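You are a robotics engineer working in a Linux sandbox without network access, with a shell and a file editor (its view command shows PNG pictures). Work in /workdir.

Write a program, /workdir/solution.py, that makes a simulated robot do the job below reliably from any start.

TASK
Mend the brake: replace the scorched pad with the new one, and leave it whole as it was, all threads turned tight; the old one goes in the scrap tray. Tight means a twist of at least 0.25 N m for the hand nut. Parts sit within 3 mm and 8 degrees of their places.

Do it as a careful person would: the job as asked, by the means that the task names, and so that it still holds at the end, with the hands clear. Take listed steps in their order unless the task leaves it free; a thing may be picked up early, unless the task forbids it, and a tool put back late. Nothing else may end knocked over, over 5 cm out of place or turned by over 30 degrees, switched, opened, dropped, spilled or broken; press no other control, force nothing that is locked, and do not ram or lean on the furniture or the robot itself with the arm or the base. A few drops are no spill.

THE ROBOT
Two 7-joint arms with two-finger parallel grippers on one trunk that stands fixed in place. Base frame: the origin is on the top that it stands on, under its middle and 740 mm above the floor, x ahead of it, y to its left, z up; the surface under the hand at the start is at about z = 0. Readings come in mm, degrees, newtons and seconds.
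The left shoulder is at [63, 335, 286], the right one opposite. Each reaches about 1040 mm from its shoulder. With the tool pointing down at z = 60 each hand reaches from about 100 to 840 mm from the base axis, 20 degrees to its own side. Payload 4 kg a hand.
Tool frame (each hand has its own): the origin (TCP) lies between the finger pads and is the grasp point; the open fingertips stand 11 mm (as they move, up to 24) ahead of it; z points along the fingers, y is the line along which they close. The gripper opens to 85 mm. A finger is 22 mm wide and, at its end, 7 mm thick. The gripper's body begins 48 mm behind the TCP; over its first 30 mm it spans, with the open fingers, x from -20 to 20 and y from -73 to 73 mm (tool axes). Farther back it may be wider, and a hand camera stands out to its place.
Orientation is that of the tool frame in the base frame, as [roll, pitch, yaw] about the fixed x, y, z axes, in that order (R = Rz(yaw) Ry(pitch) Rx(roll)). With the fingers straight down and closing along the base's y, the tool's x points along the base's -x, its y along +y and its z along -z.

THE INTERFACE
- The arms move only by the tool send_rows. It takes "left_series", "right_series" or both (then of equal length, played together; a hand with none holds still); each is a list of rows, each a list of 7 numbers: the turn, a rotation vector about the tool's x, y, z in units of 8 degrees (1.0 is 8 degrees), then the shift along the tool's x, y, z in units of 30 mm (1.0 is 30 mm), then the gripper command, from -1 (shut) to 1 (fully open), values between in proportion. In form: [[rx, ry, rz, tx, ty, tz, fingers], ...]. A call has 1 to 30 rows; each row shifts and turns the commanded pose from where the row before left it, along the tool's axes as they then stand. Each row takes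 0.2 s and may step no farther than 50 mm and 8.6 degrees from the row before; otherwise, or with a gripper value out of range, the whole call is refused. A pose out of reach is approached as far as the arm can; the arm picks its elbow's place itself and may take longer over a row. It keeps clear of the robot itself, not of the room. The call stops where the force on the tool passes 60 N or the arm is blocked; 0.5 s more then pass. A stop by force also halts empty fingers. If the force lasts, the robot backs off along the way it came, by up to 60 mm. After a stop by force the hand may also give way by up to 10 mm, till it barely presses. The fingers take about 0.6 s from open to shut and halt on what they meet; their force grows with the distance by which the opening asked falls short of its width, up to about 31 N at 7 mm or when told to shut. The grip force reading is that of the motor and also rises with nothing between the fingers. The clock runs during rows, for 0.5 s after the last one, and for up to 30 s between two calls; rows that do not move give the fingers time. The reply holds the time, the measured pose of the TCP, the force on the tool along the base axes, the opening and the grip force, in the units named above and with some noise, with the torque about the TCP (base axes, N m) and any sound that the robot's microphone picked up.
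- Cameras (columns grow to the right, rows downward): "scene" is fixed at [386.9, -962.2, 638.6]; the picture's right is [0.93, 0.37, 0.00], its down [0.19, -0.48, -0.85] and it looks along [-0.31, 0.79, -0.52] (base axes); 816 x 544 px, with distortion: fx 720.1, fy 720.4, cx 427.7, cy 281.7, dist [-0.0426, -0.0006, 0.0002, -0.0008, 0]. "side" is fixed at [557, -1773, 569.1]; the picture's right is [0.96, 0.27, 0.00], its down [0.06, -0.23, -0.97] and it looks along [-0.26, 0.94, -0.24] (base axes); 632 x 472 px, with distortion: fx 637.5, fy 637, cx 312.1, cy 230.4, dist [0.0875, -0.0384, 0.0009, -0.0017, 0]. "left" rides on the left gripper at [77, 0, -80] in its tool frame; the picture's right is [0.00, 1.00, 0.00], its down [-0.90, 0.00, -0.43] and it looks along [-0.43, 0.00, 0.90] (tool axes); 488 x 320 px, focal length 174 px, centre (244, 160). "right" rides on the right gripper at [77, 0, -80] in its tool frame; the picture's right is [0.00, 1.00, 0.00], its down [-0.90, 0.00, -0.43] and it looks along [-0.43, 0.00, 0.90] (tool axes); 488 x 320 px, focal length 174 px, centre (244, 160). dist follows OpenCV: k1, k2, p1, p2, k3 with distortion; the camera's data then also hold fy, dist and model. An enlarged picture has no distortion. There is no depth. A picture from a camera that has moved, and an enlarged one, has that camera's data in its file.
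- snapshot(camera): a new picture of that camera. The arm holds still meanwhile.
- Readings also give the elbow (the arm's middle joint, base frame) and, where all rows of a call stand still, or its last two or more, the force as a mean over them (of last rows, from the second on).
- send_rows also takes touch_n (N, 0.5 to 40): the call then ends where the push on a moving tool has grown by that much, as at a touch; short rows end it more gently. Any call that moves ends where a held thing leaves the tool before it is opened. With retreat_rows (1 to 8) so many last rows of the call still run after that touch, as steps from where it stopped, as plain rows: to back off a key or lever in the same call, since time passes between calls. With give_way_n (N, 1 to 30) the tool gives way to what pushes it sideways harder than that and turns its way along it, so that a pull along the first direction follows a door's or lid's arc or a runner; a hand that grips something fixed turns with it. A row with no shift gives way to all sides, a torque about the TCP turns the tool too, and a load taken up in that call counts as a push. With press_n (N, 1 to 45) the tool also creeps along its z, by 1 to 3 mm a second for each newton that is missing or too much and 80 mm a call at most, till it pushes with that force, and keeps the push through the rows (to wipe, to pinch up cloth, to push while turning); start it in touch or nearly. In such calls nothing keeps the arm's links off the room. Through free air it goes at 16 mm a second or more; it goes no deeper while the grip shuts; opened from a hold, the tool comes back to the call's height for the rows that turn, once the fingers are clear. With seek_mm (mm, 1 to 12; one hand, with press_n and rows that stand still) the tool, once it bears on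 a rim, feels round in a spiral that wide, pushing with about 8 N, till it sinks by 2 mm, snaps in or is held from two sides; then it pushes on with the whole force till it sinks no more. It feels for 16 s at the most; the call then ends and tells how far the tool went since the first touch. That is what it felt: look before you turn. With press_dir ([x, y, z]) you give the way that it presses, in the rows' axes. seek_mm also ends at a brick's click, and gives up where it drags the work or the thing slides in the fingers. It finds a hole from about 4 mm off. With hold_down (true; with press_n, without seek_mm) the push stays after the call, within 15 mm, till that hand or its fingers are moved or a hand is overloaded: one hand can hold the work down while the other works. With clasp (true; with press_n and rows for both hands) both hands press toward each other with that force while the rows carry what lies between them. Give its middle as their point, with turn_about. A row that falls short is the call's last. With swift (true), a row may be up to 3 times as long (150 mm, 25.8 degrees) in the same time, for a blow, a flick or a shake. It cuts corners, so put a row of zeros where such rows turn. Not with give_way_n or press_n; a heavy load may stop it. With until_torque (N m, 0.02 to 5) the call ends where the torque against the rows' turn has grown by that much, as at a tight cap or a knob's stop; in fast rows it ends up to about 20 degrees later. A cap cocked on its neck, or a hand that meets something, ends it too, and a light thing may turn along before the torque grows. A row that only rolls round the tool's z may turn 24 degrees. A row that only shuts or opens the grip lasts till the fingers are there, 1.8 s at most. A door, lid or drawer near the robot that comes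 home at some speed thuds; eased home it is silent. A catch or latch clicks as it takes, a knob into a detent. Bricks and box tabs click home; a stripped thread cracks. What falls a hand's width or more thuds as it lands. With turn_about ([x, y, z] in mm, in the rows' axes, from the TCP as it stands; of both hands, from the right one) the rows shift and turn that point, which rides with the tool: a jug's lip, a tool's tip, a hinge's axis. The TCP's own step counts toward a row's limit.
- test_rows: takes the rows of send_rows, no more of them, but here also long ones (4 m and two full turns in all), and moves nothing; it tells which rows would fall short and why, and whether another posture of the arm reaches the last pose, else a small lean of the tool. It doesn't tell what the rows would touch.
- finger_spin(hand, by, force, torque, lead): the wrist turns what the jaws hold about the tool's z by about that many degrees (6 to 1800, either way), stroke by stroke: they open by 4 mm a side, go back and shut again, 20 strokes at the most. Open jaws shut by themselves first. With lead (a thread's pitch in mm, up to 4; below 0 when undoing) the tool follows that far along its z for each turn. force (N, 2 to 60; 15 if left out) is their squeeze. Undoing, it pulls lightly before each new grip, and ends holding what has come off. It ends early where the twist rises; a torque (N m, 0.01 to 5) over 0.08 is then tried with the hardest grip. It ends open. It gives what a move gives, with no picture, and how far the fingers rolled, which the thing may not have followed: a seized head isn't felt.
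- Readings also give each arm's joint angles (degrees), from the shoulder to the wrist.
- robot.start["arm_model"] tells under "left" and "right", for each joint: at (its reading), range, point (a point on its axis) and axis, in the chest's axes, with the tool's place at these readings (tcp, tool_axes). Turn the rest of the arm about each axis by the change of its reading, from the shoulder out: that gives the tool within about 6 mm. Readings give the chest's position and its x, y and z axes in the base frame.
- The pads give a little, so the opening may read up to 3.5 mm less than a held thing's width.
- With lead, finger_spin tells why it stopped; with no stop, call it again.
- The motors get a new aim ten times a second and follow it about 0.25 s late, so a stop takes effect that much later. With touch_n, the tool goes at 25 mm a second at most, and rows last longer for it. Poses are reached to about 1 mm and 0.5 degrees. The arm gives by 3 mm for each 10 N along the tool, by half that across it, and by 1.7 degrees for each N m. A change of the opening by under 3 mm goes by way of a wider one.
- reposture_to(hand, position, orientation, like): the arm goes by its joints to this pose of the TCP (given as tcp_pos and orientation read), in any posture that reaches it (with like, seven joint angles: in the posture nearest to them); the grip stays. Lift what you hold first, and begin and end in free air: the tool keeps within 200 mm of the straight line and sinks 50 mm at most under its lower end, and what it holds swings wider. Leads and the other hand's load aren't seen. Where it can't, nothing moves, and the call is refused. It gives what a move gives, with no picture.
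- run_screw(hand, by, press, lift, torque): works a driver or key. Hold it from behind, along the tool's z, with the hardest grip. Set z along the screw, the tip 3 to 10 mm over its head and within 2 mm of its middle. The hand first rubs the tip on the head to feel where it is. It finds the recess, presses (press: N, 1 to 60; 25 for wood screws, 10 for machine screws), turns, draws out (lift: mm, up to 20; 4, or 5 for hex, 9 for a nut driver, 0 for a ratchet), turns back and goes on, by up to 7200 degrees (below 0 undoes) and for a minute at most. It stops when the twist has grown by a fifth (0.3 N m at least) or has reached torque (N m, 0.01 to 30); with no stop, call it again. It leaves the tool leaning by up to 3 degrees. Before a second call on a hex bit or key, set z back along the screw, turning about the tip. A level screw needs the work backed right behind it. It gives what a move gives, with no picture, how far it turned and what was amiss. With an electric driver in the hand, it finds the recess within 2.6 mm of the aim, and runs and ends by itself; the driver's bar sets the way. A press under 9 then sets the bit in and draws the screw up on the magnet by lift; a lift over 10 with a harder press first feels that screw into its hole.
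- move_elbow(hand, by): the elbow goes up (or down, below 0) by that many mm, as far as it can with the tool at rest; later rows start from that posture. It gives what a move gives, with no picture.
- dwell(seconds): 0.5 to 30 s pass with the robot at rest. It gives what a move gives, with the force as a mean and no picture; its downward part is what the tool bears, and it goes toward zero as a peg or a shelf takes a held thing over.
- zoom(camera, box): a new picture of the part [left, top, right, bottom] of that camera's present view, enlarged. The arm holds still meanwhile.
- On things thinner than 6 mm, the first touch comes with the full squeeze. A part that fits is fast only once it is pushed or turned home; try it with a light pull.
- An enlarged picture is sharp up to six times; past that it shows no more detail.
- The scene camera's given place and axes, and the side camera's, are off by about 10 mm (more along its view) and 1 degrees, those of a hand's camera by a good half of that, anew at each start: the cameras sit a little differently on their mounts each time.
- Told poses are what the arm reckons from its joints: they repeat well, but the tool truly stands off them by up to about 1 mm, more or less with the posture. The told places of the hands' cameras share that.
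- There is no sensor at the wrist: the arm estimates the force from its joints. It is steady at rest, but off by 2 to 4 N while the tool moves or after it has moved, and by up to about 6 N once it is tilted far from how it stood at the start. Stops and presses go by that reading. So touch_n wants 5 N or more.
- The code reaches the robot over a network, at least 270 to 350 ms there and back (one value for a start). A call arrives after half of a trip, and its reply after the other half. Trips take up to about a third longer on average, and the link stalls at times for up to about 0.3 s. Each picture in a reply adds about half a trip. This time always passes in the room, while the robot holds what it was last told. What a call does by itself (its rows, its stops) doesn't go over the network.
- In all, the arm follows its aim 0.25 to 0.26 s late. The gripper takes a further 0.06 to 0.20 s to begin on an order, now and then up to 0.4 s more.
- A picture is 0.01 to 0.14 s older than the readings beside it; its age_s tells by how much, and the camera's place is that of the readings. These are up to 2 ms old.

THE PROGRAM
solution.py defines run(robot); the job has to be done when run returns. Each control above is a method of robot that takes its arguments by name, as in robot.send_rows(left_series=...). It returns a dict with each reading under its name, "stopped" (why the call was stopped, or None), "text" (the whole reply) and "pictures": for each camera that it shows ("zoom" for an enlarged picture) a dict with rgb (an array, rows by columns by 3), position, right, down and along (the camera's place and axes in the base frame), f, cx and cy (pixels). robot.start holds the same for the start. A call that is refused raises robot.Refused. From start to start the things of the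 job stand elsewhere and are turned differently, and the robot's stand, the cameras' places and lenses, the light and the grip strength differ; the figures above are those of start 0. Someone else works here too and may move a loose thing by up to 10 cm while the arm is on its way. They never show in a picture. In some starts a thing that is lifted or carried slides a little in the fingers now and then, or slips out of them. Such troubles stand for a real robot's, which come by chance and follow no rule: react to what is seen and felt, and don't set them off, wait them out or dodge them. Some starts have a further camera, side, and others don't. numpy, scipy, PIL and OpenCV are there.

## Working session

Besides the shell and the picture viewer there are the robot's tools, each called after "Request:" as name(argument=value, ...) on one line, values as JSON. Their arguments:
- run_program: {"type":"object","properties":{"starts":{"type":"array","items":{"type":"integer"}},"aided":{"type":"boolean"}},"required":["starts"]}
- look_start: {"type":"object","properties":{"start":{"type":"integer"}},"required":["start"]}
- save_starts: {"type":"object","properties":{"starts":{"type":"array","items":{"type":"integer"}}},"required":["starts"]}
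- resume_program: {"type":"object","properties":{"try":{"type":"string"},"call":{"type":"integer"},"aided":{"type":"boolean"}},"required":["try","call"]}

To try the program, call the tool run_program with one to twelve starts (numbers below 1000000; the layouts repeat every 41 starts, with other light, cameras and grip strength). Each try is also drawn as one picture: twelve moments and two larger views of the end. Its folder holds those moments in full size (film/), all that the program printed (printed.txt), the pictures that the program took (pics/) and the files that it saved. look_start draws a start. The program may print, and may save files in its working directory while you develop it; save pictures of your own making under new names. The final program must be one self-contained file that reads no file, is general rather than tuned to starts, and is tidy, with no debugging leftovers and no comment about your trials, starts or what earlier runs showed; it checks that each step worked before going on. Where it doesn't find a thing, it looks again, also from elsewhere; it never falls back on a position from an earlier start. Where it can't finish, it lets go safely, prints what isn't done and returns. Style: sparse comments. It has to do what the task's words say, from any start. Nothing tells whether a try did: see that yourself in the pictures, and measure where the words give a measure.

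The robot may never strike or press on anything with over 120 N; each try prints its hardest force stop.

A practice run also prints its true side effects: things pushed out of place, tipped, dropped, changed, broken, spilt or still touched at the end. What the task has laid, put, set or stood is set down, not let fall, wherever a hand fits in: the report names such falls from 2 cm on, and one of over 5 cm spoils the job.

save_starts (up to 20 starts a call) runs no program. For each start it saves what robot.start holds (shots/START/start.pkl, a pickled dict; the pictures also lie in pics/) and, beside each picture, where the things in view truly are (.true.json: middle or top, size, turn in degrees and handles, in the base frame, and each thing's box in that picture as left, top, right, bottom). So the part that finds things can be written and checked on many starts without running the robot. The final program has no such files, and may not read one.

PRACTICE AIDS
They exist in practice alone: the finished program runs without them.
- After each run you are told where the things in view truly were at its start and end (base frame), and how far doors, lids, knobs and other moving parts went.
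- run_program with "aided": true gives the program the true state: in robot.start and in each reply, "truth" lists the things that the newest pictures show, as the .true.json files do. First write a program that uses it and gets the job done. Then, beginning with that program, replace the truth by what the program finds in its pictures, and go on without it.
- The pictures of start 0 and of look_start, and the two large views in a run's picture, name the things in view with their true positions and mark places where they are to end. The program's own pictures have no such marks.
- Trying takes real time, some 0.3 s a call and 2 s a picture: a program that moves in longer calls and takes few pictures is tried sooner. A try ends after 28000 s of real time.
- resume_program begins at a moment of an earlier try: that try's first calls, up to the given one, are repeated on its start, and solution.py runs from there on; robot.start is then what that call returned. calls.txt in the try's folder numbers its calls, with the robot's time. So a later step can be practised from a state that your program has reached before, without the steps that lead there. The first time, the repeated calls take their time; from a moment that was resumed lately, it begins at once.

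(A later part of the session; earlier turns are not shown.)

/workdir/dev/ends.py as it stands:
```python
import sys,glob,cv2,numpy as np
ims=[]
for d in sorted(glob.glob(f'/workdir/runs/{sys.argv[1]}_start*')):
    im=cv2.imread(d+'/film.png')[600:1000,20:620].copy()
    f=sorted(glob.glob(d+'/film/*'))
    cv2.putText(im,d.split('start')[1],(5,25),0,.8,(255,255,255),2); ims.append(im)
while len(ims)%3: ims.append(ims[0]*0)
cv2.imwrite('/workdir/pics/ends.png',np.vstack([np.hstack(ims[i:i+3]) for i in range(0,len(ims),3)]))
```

View /workdir/pics/t.png

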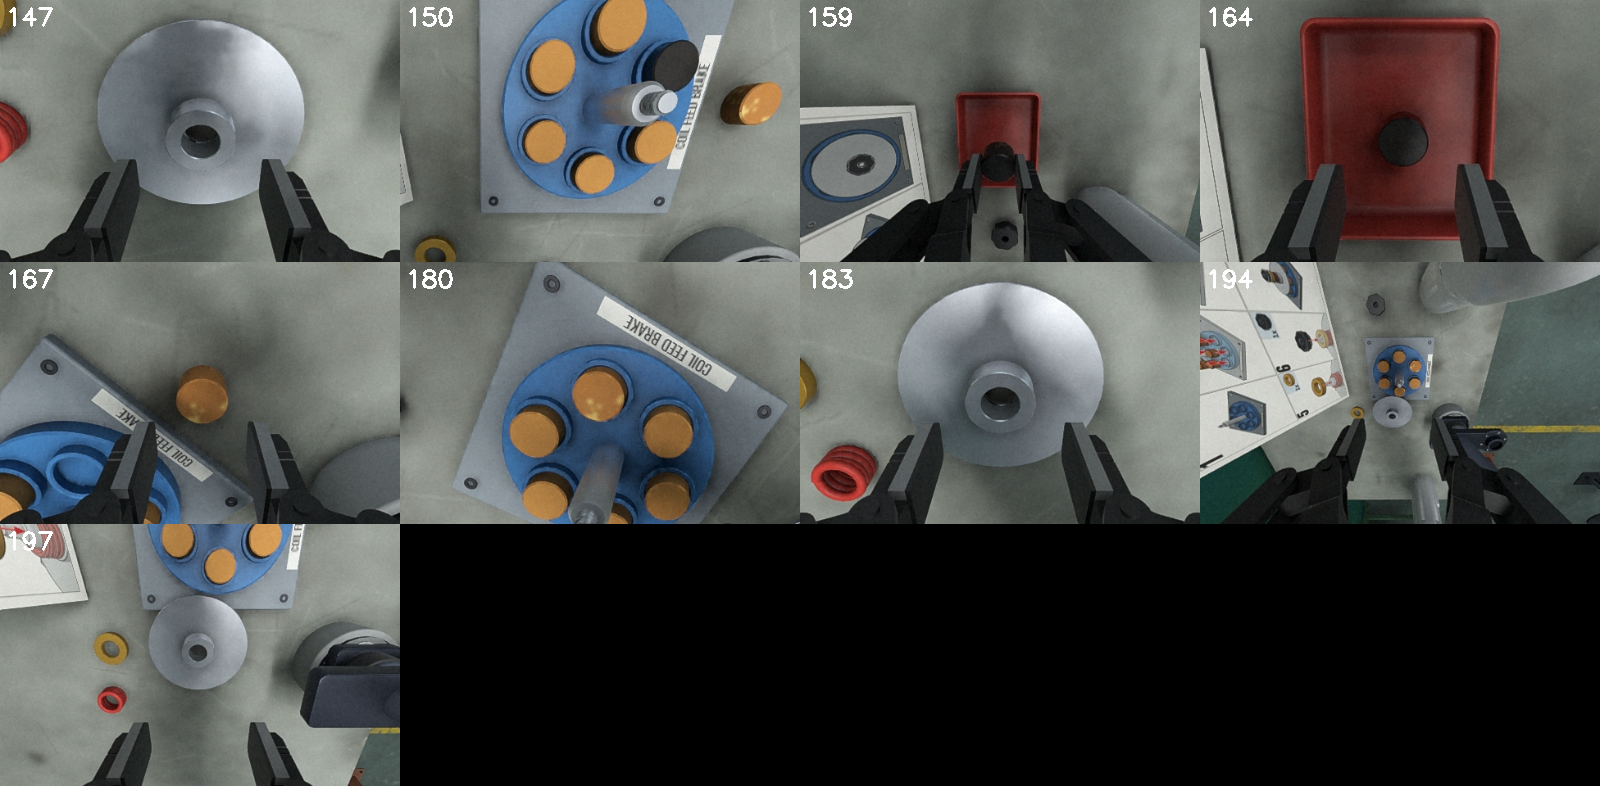

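Request:
run_program(starts=[738,740,743,746,749,752,755,758,761,764,767,770])

```text
start 738: the program ran to its end; ended at 628 s after 271 calls; force stops 0; side effects: none; picture: runs/055_start738/film.png
truly, at the start (base frame, mm): new pad middle [150.0, -355.0, 10.0], turned 147.0 degrees; pad middle [137.0, -208.0, 32.0], turned -45.0 degrees; pad middle [149.0, -165.0, 32.0], turned -45.0 degrees; pressure plate middle [106.0, -177.0, 52.0], turned -45.0 degrees; brake spring middle [106.0, -177.0, 73.0], turned -45.0 degrees; thrust collar middle [106.0, -177.0, 88.0], turned -45.0 degrees; hand nut middle [106.0, -177.0, 102.0], turned -45.0 degrees; scorched pad middle [95.0, -219.0, 32.0], turned -45.0 degrees; scrap tray top [259.0, -286.0, 4.0], turned -175.0 degrees; leaflet middle [323.0, -2.0, 133.0], turned -39.0 degrees; scrap tray middle [259.0, -286.0, 15.0], turned -175.0 degrees
truly, at the end (base frame, mm): new pad middle [94.0, -220.0, 32.0], turned -112.0 degrees; pad middle [137.0, -208.0, 32.0], turned -45.0 degrees; pad middle [149.0, -165.0, 32.0], turned -45.0 degrees; pressure plate middle [106.0, -177.0, 52.0], turned -170.0 degrees; brake spring middle [107.0, -177.0, 73.0], turned -28.0 degrees; thrust collar middle [106.0, -177.0, 88.0], turned -47.0 degrees; hand nut middle [106.0, -177.0, 102.0], turned 5.0 degrees; scorched pad middle [261.0, -288.0, 14.0], turned -50.0 degrees; scrap tray top [259.0, -286.0, 4.0], turned -175.0 degrees; scrap tray middle [259.0, -286.0, 15.0], turned -175.0 degrees; leaflet middle [323.0, -2.0, 133.0], turned -39.0 degrees
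Setback: the brake spring slipped out of the fingers.
The brake is mended.

start 740: the program ran to its end; ended at 558 s after 239 calls; force stops 0; side effects: none; picture: runs/055_start740/film.png
truly, at the start (base frame, mm): new pad middle [183.0, -79.0, 10.0], turned -158.0 degrees; pad middle [150.0, 6.0, 32.0], turned -90.0 degrees; pad middle [150.0, 94.0, 32.0], turned -90.0 degrees; pad middle [112.0, 72.0, 32.0], turned -90.0 degrees; pressure plate middle [150.0, 50.0, 52.0], turned -90.0 degrees; brake spring middle [150.0, 50.0, 73.0], turned -90.0 degrees; thrust collar middle [150.0, 50.0, 88.0], turned -90.0 degrees; hand nut middle [150.0, 50.0, 102.0], turned -90.0 degrees; scorched pad middle [112.0, 28.0, 32.0], turned -90.0 degrees; leaflet middle [476.0, -12.0, 133.0], turned -102.0 degrees; scrap tray middle [210.0, -250.0, 15.0], turned -90.0 degrees
truly, at the end (base frame, mm): new pad middle [112.0, 28.0, 32.0], turned -177.0 degrees; pad middle [150.0, 6.0, 32.0], turned -90.0 degrees; pad middle [188.0, 28.0, 32.0], turned -90.0 degrees; pad middle [150.0, 94.0, 32.0], turned -90.0 degrees; pad middle [112.0, 72.0, 32.0], turned -90.0 degrees; pressure plate middle [150.0, 50.0, 52.0], turned 1.0 degrees; brake spring middle [149.0, 50.0, 73.0], turned -90.0 degrees; thrust collar middle [150.0, 50.0, 88.0], turned -87.0 degrees; hand nut middle [150.0, 50.0, 102.0], turned -45.0 degrees; scorched pad middle [216.0, -252.0, 14.0], turned -118.0 degrees; scrap tray top [210.0, -250.0, 4.0], turned -90.0 degrees; scrap tray middle [210.0, -250.0, 15.0], turned -90.0 degrees; leaflet middle [476.0, -12.0, 133.0], turned -102.0 degrees
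The brake is mended.

start 743: the program ran to its end; ended at 624 s after 252 calls; force stops 0; side effects: none; picture: runs/055_start743/film.png
truly, at the start (base frame, mm): new pad middle [270.0, -402.0, 10.0], turned 105.0 degrees; pad middle [243.0, -314.0, 32.0], turned -45.0 degrees; pressure plate middle [212.0, -283.0, 52.0], turned -45.0 degrees; brake spring middle [212.0, -283.0, 73.0], turned -45.0 degrees; thrust collar middle [212.0, -283.0, 88.0], turned -45.0 degrees; hand nut middle [212.0, -283.0, 102.0], turned -45.0 degrees; scorched pad middle [201.0, -325.0, 32.0], turned -45.0 degrees; scrap tray top [370.0, -511.0, 4.0], turned 14.0 degrees; leaflet middle [340.0, -122.0, 133.0], turned -36.0 degrees; scrap tray middle [370.0, -511.0, 15.0], turned 14.0 degrees
truly, at the end (base frame, mm): new pad middle [201.0, -326.0, 32.0], turned -147.0 degrees; pad middle [243.0, -314.0, 32.0], turned -45.0 degrees; pressure plate middle [212.0, -283.0, 52.0], turned -49.0 degrees; brake spring middle [213.0, -283.0, 73.0], turned -31.0 degrees; thrust collar middle [212.0, -283.0, 88.0], turned -45.0 degrees; hand nut middle [212.0, -283.0, 102.0], turned 2.0 degrees; scorched pad middle [362.0, -509.0, 14.0], turned -18.0 degrees; scrap tray top [370.0, -511.0, 4.0], turned 14.0 degrees; leaflet middle [340.0, -122.0, 133.0], turned -36.0 degrees; scrap tray middle [370.0, -511.0, 15.0], turned 14.0 degrees
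The brake is mended.

start 746: the program ran to its end; ended at 579 s after 249 calls; force stops 0; side effects: none; picture: runs/055_start746/film.png
truly, at the start (base frame, mm): new pad middle [3.0, -109.0, 10.0], turned 116.0 degrees; pad middle [150.0, 6.0, 32.0], turned -90.0 degrees; pad middle [188.0, 28.0, 32.0], turned -90.0 degrees; pad middle [150.0, 94.0, 32.0], turned -90.0 degrees; pad middle [112.0, 72.0, 32.0], turned -90.0 degrees; pressure plate middle [150.0, 50.0, 52.0], turned -90.0 degrees; brake spring middle [150.0, 50.0, 73.0], turned -90.0 degrees; thrust collar middle [150.0, 50.0, 88.0], turned -90.0 degrees; hand nut middle [150.0, 50.0, 102.0], turned -90.0 degrees; scorched pad middle [112.0, 28.0, 32.0], turned -90.0 degrees; scrap tray top [113.0, -116.0, 4.0], turned -173.0 degrees; leaflet middle [490.0, 19.0, 133.0], turned -85.0 degrees
truly, at the end (base frame, mm): new pad middle [112.0, 28.0, 32.0], turned -97.0 degrees; pad middle [150.0, 6.0, 32.0], turned -90.0 degrees; pad middle [188.0, 28.0, 32.0], turned -90.0 degrees; pad middle [150.0, 94.0, 32.0], turned -90.0 degrees; pad middle [112.0, 73.0, 32.0], turned -91.0 degrees; pressure plate middle [150.0, 50.0, 52.0], turned 5.0 degrees; brake spring middle [149.0, 50.0, 73.0], turned -90.0 degrees; thrust collar middle [150.0, 50.0, 88.0], turned -87.0 degrees; hand nut middle [150.0, 50.0, 102.0], turned -39.0 degrees; scorched pad middle [113.0, -114.0, 14.0], turned -42.0 degrees; scrap tray top [113.0, -116.0, 4.0], turned -173.0 degrees; scrap tray middle [113.0, -116.0, 15.0], turned -173.0 degrees; leaflet middle [490.0, 19.0, 133.0], turned -85.0 degrees
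The brake is mended.

start 749: the program ran to its end; ended at 668 s after 277 calls; force stops 0; side effects: none; picture: runs/055_start749/film.png
truly, at the start (base frame, mm): new pad middle [176.0, -457.0, 10.0], turned 138.0 degrees; pad middle [208.0, -279.0, 32.0], turned -45.0 degrees; pad middle [146.0, -216.0, 32.0], turned -45.0 degrees; pad middle [134.0, -259.0, 32.0], turned -45.0 degrees; pressure plate middle [177.0, -248.0, 52.0], turned -45.0 degrees; brake spring middle [177.0, -248.0, 73.0], turned -45.0 degrees; thrust collar middle [177.0, -248.0, 88.0], turned -45.0 degrees; hand nut middle [177.0, -248.0, 102.0], turned -45.0 degrees; scorched pad middle [165.0, -290.0, 32.0], turned -45.0 degrees; scrap tray top [308.0, -368.0, 4.0], turned 25.0 degrees; leaflet middle [421.0, -115.0, 133.0], turned -57.0 degrees; scrap tray middle [308.0, -368.0, 15.0], turned 25.0 degrees
truly, at the end (base frame, mm): new pad middle [166.0, -290.0, 32.0], turned 150.0 degrees; pad middle [208.0, -279.0, 32.0], turned -45.0 degrees; pad middle [146.0, -216.0, 32.0], turned -45.0 degrees; pad middle [134.0, -259.0, 32.0], turned -44.0 degrees; pressure plate middle [177.0, -248.0, 52.0], turned -45.0 degrees; brake spring middle [177.0, -247.0, 73.0], turned -45.0 degrees; thrust collar middle [176.0, -248.0, 88.0], turned -20.0 degrees; hand nut middle [177.0, -248.0, 102.0], turned 6.0 degrees; scorched pad middle [304.0, -372.0, 14.0], turned -25.0 degrees; scrap tray top [308.0, -368.0, 4.0], turned 25.0 degrees; scrap tray middle [308.0, -368.0, 15.0], turned 25.0 degrees; leaflet middle [421.0, -115.0, 133.0], turned -57.0 degrees
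Setback: the thrust collar slipped out of the fingers.
The brake is mended.

start 752: the program ran to its end; ended at 630 s after 264 calls; force stops 0; side effects: none; picture: runs/055_start752/film.png
truly, at the start (base frame, mm): new pad middle [392.0, -369.0, 10.0], turned -156.0 degrees; pad middle [243.0, -314.0, 32.0], turned -45.0 degrees; pad middle [255.0, -271.0, 32.0], turned -45.0 degrees; pad middle [181.0, -252.0, 32.0], turned -45.0 degrees; pad middle [170.0, -294.0, 32.0], turned -45.0 degrees; pressure plate middle [212.0, -283.0, 52.0], turned -45.0 degrees; brake spring middle [212.0, -283.0, 73.0], turned -45.0 degrees; thrust collar middle [212.0, -283.0, 88.0], turned -45.0 degrees; hand nut middle [212.0, -283.0, 102.0], turned -45.0 degrees; scorched pad middle [201.0, -325.0, 32.0], turned -45.0 degrees; scrap tray top [225.0, -486.0, 4.0], turned -32.0 degrees; leaflet middle [435.0, -176.0, 133.0], turned -42.0 degrees; scrap tray middle [225.0, -486.0, 15.0], turned -32.0 degrees
truly, at the end (base frame, mm): new pad middle [201.0, -325.0, 32.0], turned -172.0 degrees; pad middle [243.0, -314.0, 32.0], turned -45.0 degrees; pad middle [255.0, -271.0, 32.0], turned -45.0 degrees; pad middle [181.0, -252.0, 32.0], turned -45.0 degrees; pad middle [170.0, -294.0, 32.0], turned -45.0 degrees; pressure plate middle [212.0, -283.0, 52.0], turned 21.0 degrees; brake spring middle [212.0, -284.0, 73.0], turned -46.0 degrees; thrust collar middle [212.0, -283.0, 88.0], turned -48.0 degrees; hand nut middle [212.0, -283.0, 102.0], turned 11.0 degrees; scorched pad middle [219.0, -477.0, 14.0], turned -47.0 degrees; scrap tray top [225.0, -487.0, 4.0], turned -32.0 degrees; scrap tray middle [225.0, -487.0, 15.0], turned -32.0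 degrees; leaflet middle [435.0, -176.0, 133.0], turned -42.0 degrees
Setback: the thrust collar slipped out of the fingers.
The brake is mended.

start 755: the program ran to its end; ended at 616 s after 279 calls; force stops 0; side effects: none; picture: runs/055_start755/film.png
truly, at the start (base frame, mm): new pad middle [234.0, -37.0, 10.0], turned 59.0 degrees; pad middle [100.0, -156.0, 32.0], turned 90.0 degrees; pad middle [62.0, -178.0, 32.0], turned 90.0 degrees; pad middle [138.0, -222.0, 32.0], turned 90.0 degrees; pressure plate middle [100.0, -200.0, 52.0], turned 90.0 degrees; brake spring middle [100.0, -200.0, 73.0], turned 90.0 degrees; thrust collar middle [100.0, -200.0, 88.0], turned 90.0 degrees; hand nut middle [100.0, -200.0, 102.0], turned 90.0 degrees; scorched pad middle [138.0, -178.0, 32.0], turned 90.0 degrees; scrap tray top [134.0, 35.0, 4.0], turned -103.0 degrees
truly, at the end (base frame, mm): new pad middle [138.0, -178.0, 32.0], turned 124.0 degrees; pad middle [100.0, -156.0, 32.0], turned 90.0 degrees; pad middle [62.0, -178.0, 32.0], turned 90.0 degrees; pad middle [138.0, -222.0, 32.0], turned 90.0 degrees; pressure plate middle [100.0, -200.0, 52.0], turned 87.0 degrees; brake spring middle [100.0, -201.0, 73.0], turned 89.0 degrees; thrust collar middle [100.0, -200.0, 88.0], turned 87.0 degrees; hand nut middle [100.0, -200.0, 102.0], turned 96.0 degrees; scorched pad middle [129.0, 34.0, 14.0], turned 49.0 degrees; scrap tray top [134.0, 35.0, 4.0], turned -103.0 degrees; scrap tray middle [134.0, 35.0, 15.0], turned -103.0 degrees; leaflet middle [-140.0, -295.0, 133.0], turned 85.0 degrees
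Setback: the new pad is not where it should be.
The brake is mended.

start 758: the program ran to its end; ended at 556 s after 236 calls; force stops 0; side effects: none; picture: runs/055_start758/film.png
truly, at the start (base frame, mm): new pad middle [173.0, -124.0, 10.0], turned -169.0 degrees; pad middle [50.0, -106.0, 32.0], turned 90.0 degrees; pressure plate middle [50.0, -150.0, 52.0], turned 90.0 degrees; brake spring middle [50.0, -150.0, 73.0], turned 90.0 degrees; thrust collar middle [50.0, -150.0, 88.0], turned 90.0 degrees; hand nut middle [50.0, -150.0, 102.0], turned 90.0 degrees; scorched pad middle [88.0, -128.0, 32.0], turned 90.0 degrees; scrap tray top [156.0, 20.0, 4.0], turned -133.0 degrees; scrap tray middle [156.0, 20.0, 15.0], turned -133.0 degrees
truly, at the end (base frame, mm): new pad middle [88.0, -128.0, 32.0], turned 105.0 degrees; pad middle [50.0, -106.0, 32.0], turned 90.0 degrees; pressure plate middle [50.0, -150.0, 52.0], turned 96.0 degrees; brake spring middle [49.0, -150.0, 73.0], turned 106.0 degrees; thrust collar middle [50.0, -150.0, 88.0], turned 105.0 degrees; hand nut middle [50.0, -150.0, 102.0], turned 146.0 degrees; scorched pad middle [155.0, 17.0, 14.0], turned 176.0 degrees; scrap tray top [156.0, 20.0, 4.0], turned -133.0 degrees; scrap tray middle [156.0, 20.0, 15.0], turned -133.0 degrees; leaflet middle [-207.0, -150.0, 133.0], turned 87.0 degrees
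The brake is mended.

start 761: the program ran to its end; ended at 605 s after 253 calls; force stops 0; side effects: none; picture: runs/055_start761/film.png
truly, at the start (base frame, mm): new pad middle [291.0, -422.0, 10.0], turned 164.0 degrees; pad middle [243.0, -314.0, 32.0], turned -45.0 degrees; pressure plate middle [212.0, -283.0, 52.0], turned -45.0 degrees; brake spring middle [212.0, -283.0, 73.0], turned -45.0 degrees; thrust collar middle [212.0, -283.0, 88.0], turned -45.0 degrees; hand nut middle [212.0, -283.0, 102.0], turned -45.0 degrees; scorched pad middle [201.0, -325.0, 32.0], turned -45.0 degrees; scrap tray top [467.0, -453.0, 4.0], turned -45.0 degrees; leaflet middle [448.0, -113.0, 133.0], turned -52.0 degrees; scrap tray middle [467.0, -453.0, 15.0], turned -45.0 degrees
truly, at the end (base frame, mm): new pad middle [200.0, -326.0, 32.0], turned 133.0 degrees; pad middle [243.0, -314.0, 32.0], turned -45.0 degrees; pressure plate middle [212.0, -283.0, 52.0], turned -18.0 degrees; brake spring middle [213.0, -283.0, 73.0], turned -44.0 degrees; thrust collar middle [212.0, -283.0, 88.0], turned -47.0 degrees; hand nut middle [212.0, -283.0, 102.0], turned 7.0 degrees; scorched pad middle [459.0, -451.0, 14.0], turned 10.0 degrees; scrap tray top [467.0, -453.0, 4.0], turned -45.0 degrees; leaflet middle [448.0, -113.0, 133.0], turned -52.0 degrees; scrap tray middle [467.0, -453.0, 15.0], turned -45.0 degrees
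The brake is mended.

start 764: the program ran to its end; ended at 580 s after 250 calls; force stops 0; side effects: none; picture: runs/055_start764/film.png
truly, at the start (base frame, mm): new pad middle [185.0, 152.0, 10.0], turned -165.0 degrees; pad middle [50.0, -106.0, 32.0], turned 90.0 degrees; pad middle [88.0, -172.0, 32.0], turned 90.0 degrees; pressure plate middle [50.0, -150.0, 52.0], turned 90.0 degrees; brake spring middle [50.0, -150.0, 73.0], turned 90.0 degrees; thrust collar middle [50.0, -150.0, 88.0], turned 90.0 degrees; hand nut middle [50.0, -150.0, 102.0], turned 90.0 degrees; scorched pad middle [88.0, -128.0, 32.0], turned 90.0 degrees; scrap tray top [194.0, -12.0, 4.0], turned -149.0 degrees; scrap tray middle [194.0, -12.0, 15.0], turned -149.0 degrees
truly, at the end (base frame, mm): new pad middle [88.0, -128.0, 32.0], turned 110.0 degrees; pad middle [50.0, -106.0, 32.0], turned 90.0 degrees; pad middle [88.0, -172.0, 32.0], turned 90.0 degrees; pressure plate middle [50.0, -150.0, 52.0], turned 135.0 degrees; brake spring middle [50.0, -150.0, 73.0], turned 90.0 degrees; thrust collar middle [50.0, -150.0, 88.0], turned 92.0 degrees; hand nut middle [50.0, -150.0, 102.0], turned 176.0 degrees; scorched pad middle [189.0, -7.0, 14.0], turned 161.0 degrees; scrap tray top [194.0, -12.0, 4.0], turned -149.0 degrees; scrap tray middle [194.0, -12.0, 15.0], turned -149.0 degrees
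The brake is mended.

start 767: the program ran to its end; ended at 608 s after 248 calls; force stops 0; side effects: none; picture: runs/055_start767/film.png
truly, at the start (base frame, mm): new pad middle [238.0, -445.0, 10.0], turned 158.0 degrees; pad middle [243.0, -314.0, 32.0], turned -45.0 degrees; pad middle [255.0, -272.0, 32.0], turned -45.0 degrees; pressure plate middle [212.0, -283.0, 52.0], turned -45.0 degrees; brake spring middle [212.0, -283.0, 73.0], turned -45.0 degrees; thrust collar middle [212.0, -283.0, 88.0], turned -45.0 degrees; hand nut middle [212.0, -283.0, 102.0], turned -45.0 degrees; scorched pad middle [201.0, -325.0, 32.0], turned -45.0 degrees; scrap tray top [467.0, -453.0, 4.0], turned -45.0 degrees; scrap tray middle [467.0, -453.0, 15.0], turned -45.0 degrees; leaflet middle [399.0, -85.0, 133.0], turned -25.0 degrees
truly, at the end (base frame, mm): new pad middle [200.0, -326.0, 32.0], turned 127.0 degrees; pad middle [243.0, -314.0, 32.0], turned -45.0 degrees; pad middle [255.0, -272.0, 32.0], turned -45.0 degrees; pressure plate middle [212.0, -283.0, 52.0], turned -3.0 degrees; brake spring middle [212.0, -284.0, 73.0], turned -46.0 degrees; thrust collar middle [212.0, -283.0, 88.0], turned -42.0 degrees; hand nut middle [212.0, -283.0, 102.0], turned 9.0 degrees; scorched pad middle [464.0, -455.0, 14.0], turned -4.0 degrees; scrap tray top [467.0, -453.0, 4.0], turned -45.0 degrees; leaflet middle [399.0, -85.0, 133.0], turned -25.0 degrees; scrap tray middle [467.0, -453.0, 15.0], turned -45.0 degrees
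The brake is mended.

start 770: the program ran to its end; ended at 676 s after 277 calls; force stops 0; side effects: none; picture: runs/055_start770/film.png
truly, at the start (base frame, mm): new pad middle [262.0, -450.0, 10.0], turned 23.0 degrees; pad middle [172.0, -243.0, 32.0], turned -45.0 degrees; pad middle [184.0, -201.0, 32.0], turned -45.0 degrees; pad middle [110.0, -181.0, 32.0], turned -45.0 degrees; pad middle [99.0, -224.0, 32.0], turned -45.0 degrees; pressure plate middle [141.0, -212.0, 52.0], turned -45.0 degrees; brake spring middle [141.0, -212.0, 73.0], turned -45.0 degrees; thrust collar middle [141.0, -212.0, 88.0], turned -45.0 degrees; hand nut middle [141.0, -212.0, 102.0], turned -45.0 degrees; scorched pad middle [130.0, -255.0, 32.0], turned -45.0 degrees; scrap tray top [316.0, -330.0, 4.0], turned -159.0 degrees; leaflet middle [383.0, 27.0, 133.0], turned -52.0 degrees; scrap tray middle [316.0, -330.0, 15.0], turned -159.0 degrees
truly, at the end (base frame, mm): new pad middle [130.0, -255.0, 32.0], turned -2.0 degrees; pad middle [172.0, -243.0, 32.0], turned -45.0 degrees; pad middle [184.0, -201.0, 32.0], turned -45.0 degrees; pad middle [153.0, -170.0, 32.0], turned -45.0 degrees; pad middle [110.0, -181.0, 32.0], turned -45.0 degrees; pad middle [99.0, -223.0, 32.0], turned -46.0 degrees; pressure plate middle [141.0, -212.0, 52.0], turned -15.0 degrees; brake spring middle [141.0, -213.0, 73.0], turned -47.0 degrees; thrust collar middle [142.0, -212.0, 88.0], turned -48.0 degrees; hand nut middle [141.0, -212.0, 102.0], turned -35.0 degrees; scorched pad middle [313.0, -331.0, 14.0], turned -41.0 degrees; scrap tray top [316.0, -330.0, 4.0], turned -159.0 degrees; scrap tray middle [316.0, -330.0, 15.0], turned -159.0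 degrees; leaflet middle [383.0, 27.0, 133.0], turned -52.0 degrees
Setback: the new pad is not where it should be.
The brake is mended.
```

```bash
cd /workdir && python dev/ends.py 055 && cmp solution.py dev/final_v3.py
```

```text
(no output)
```

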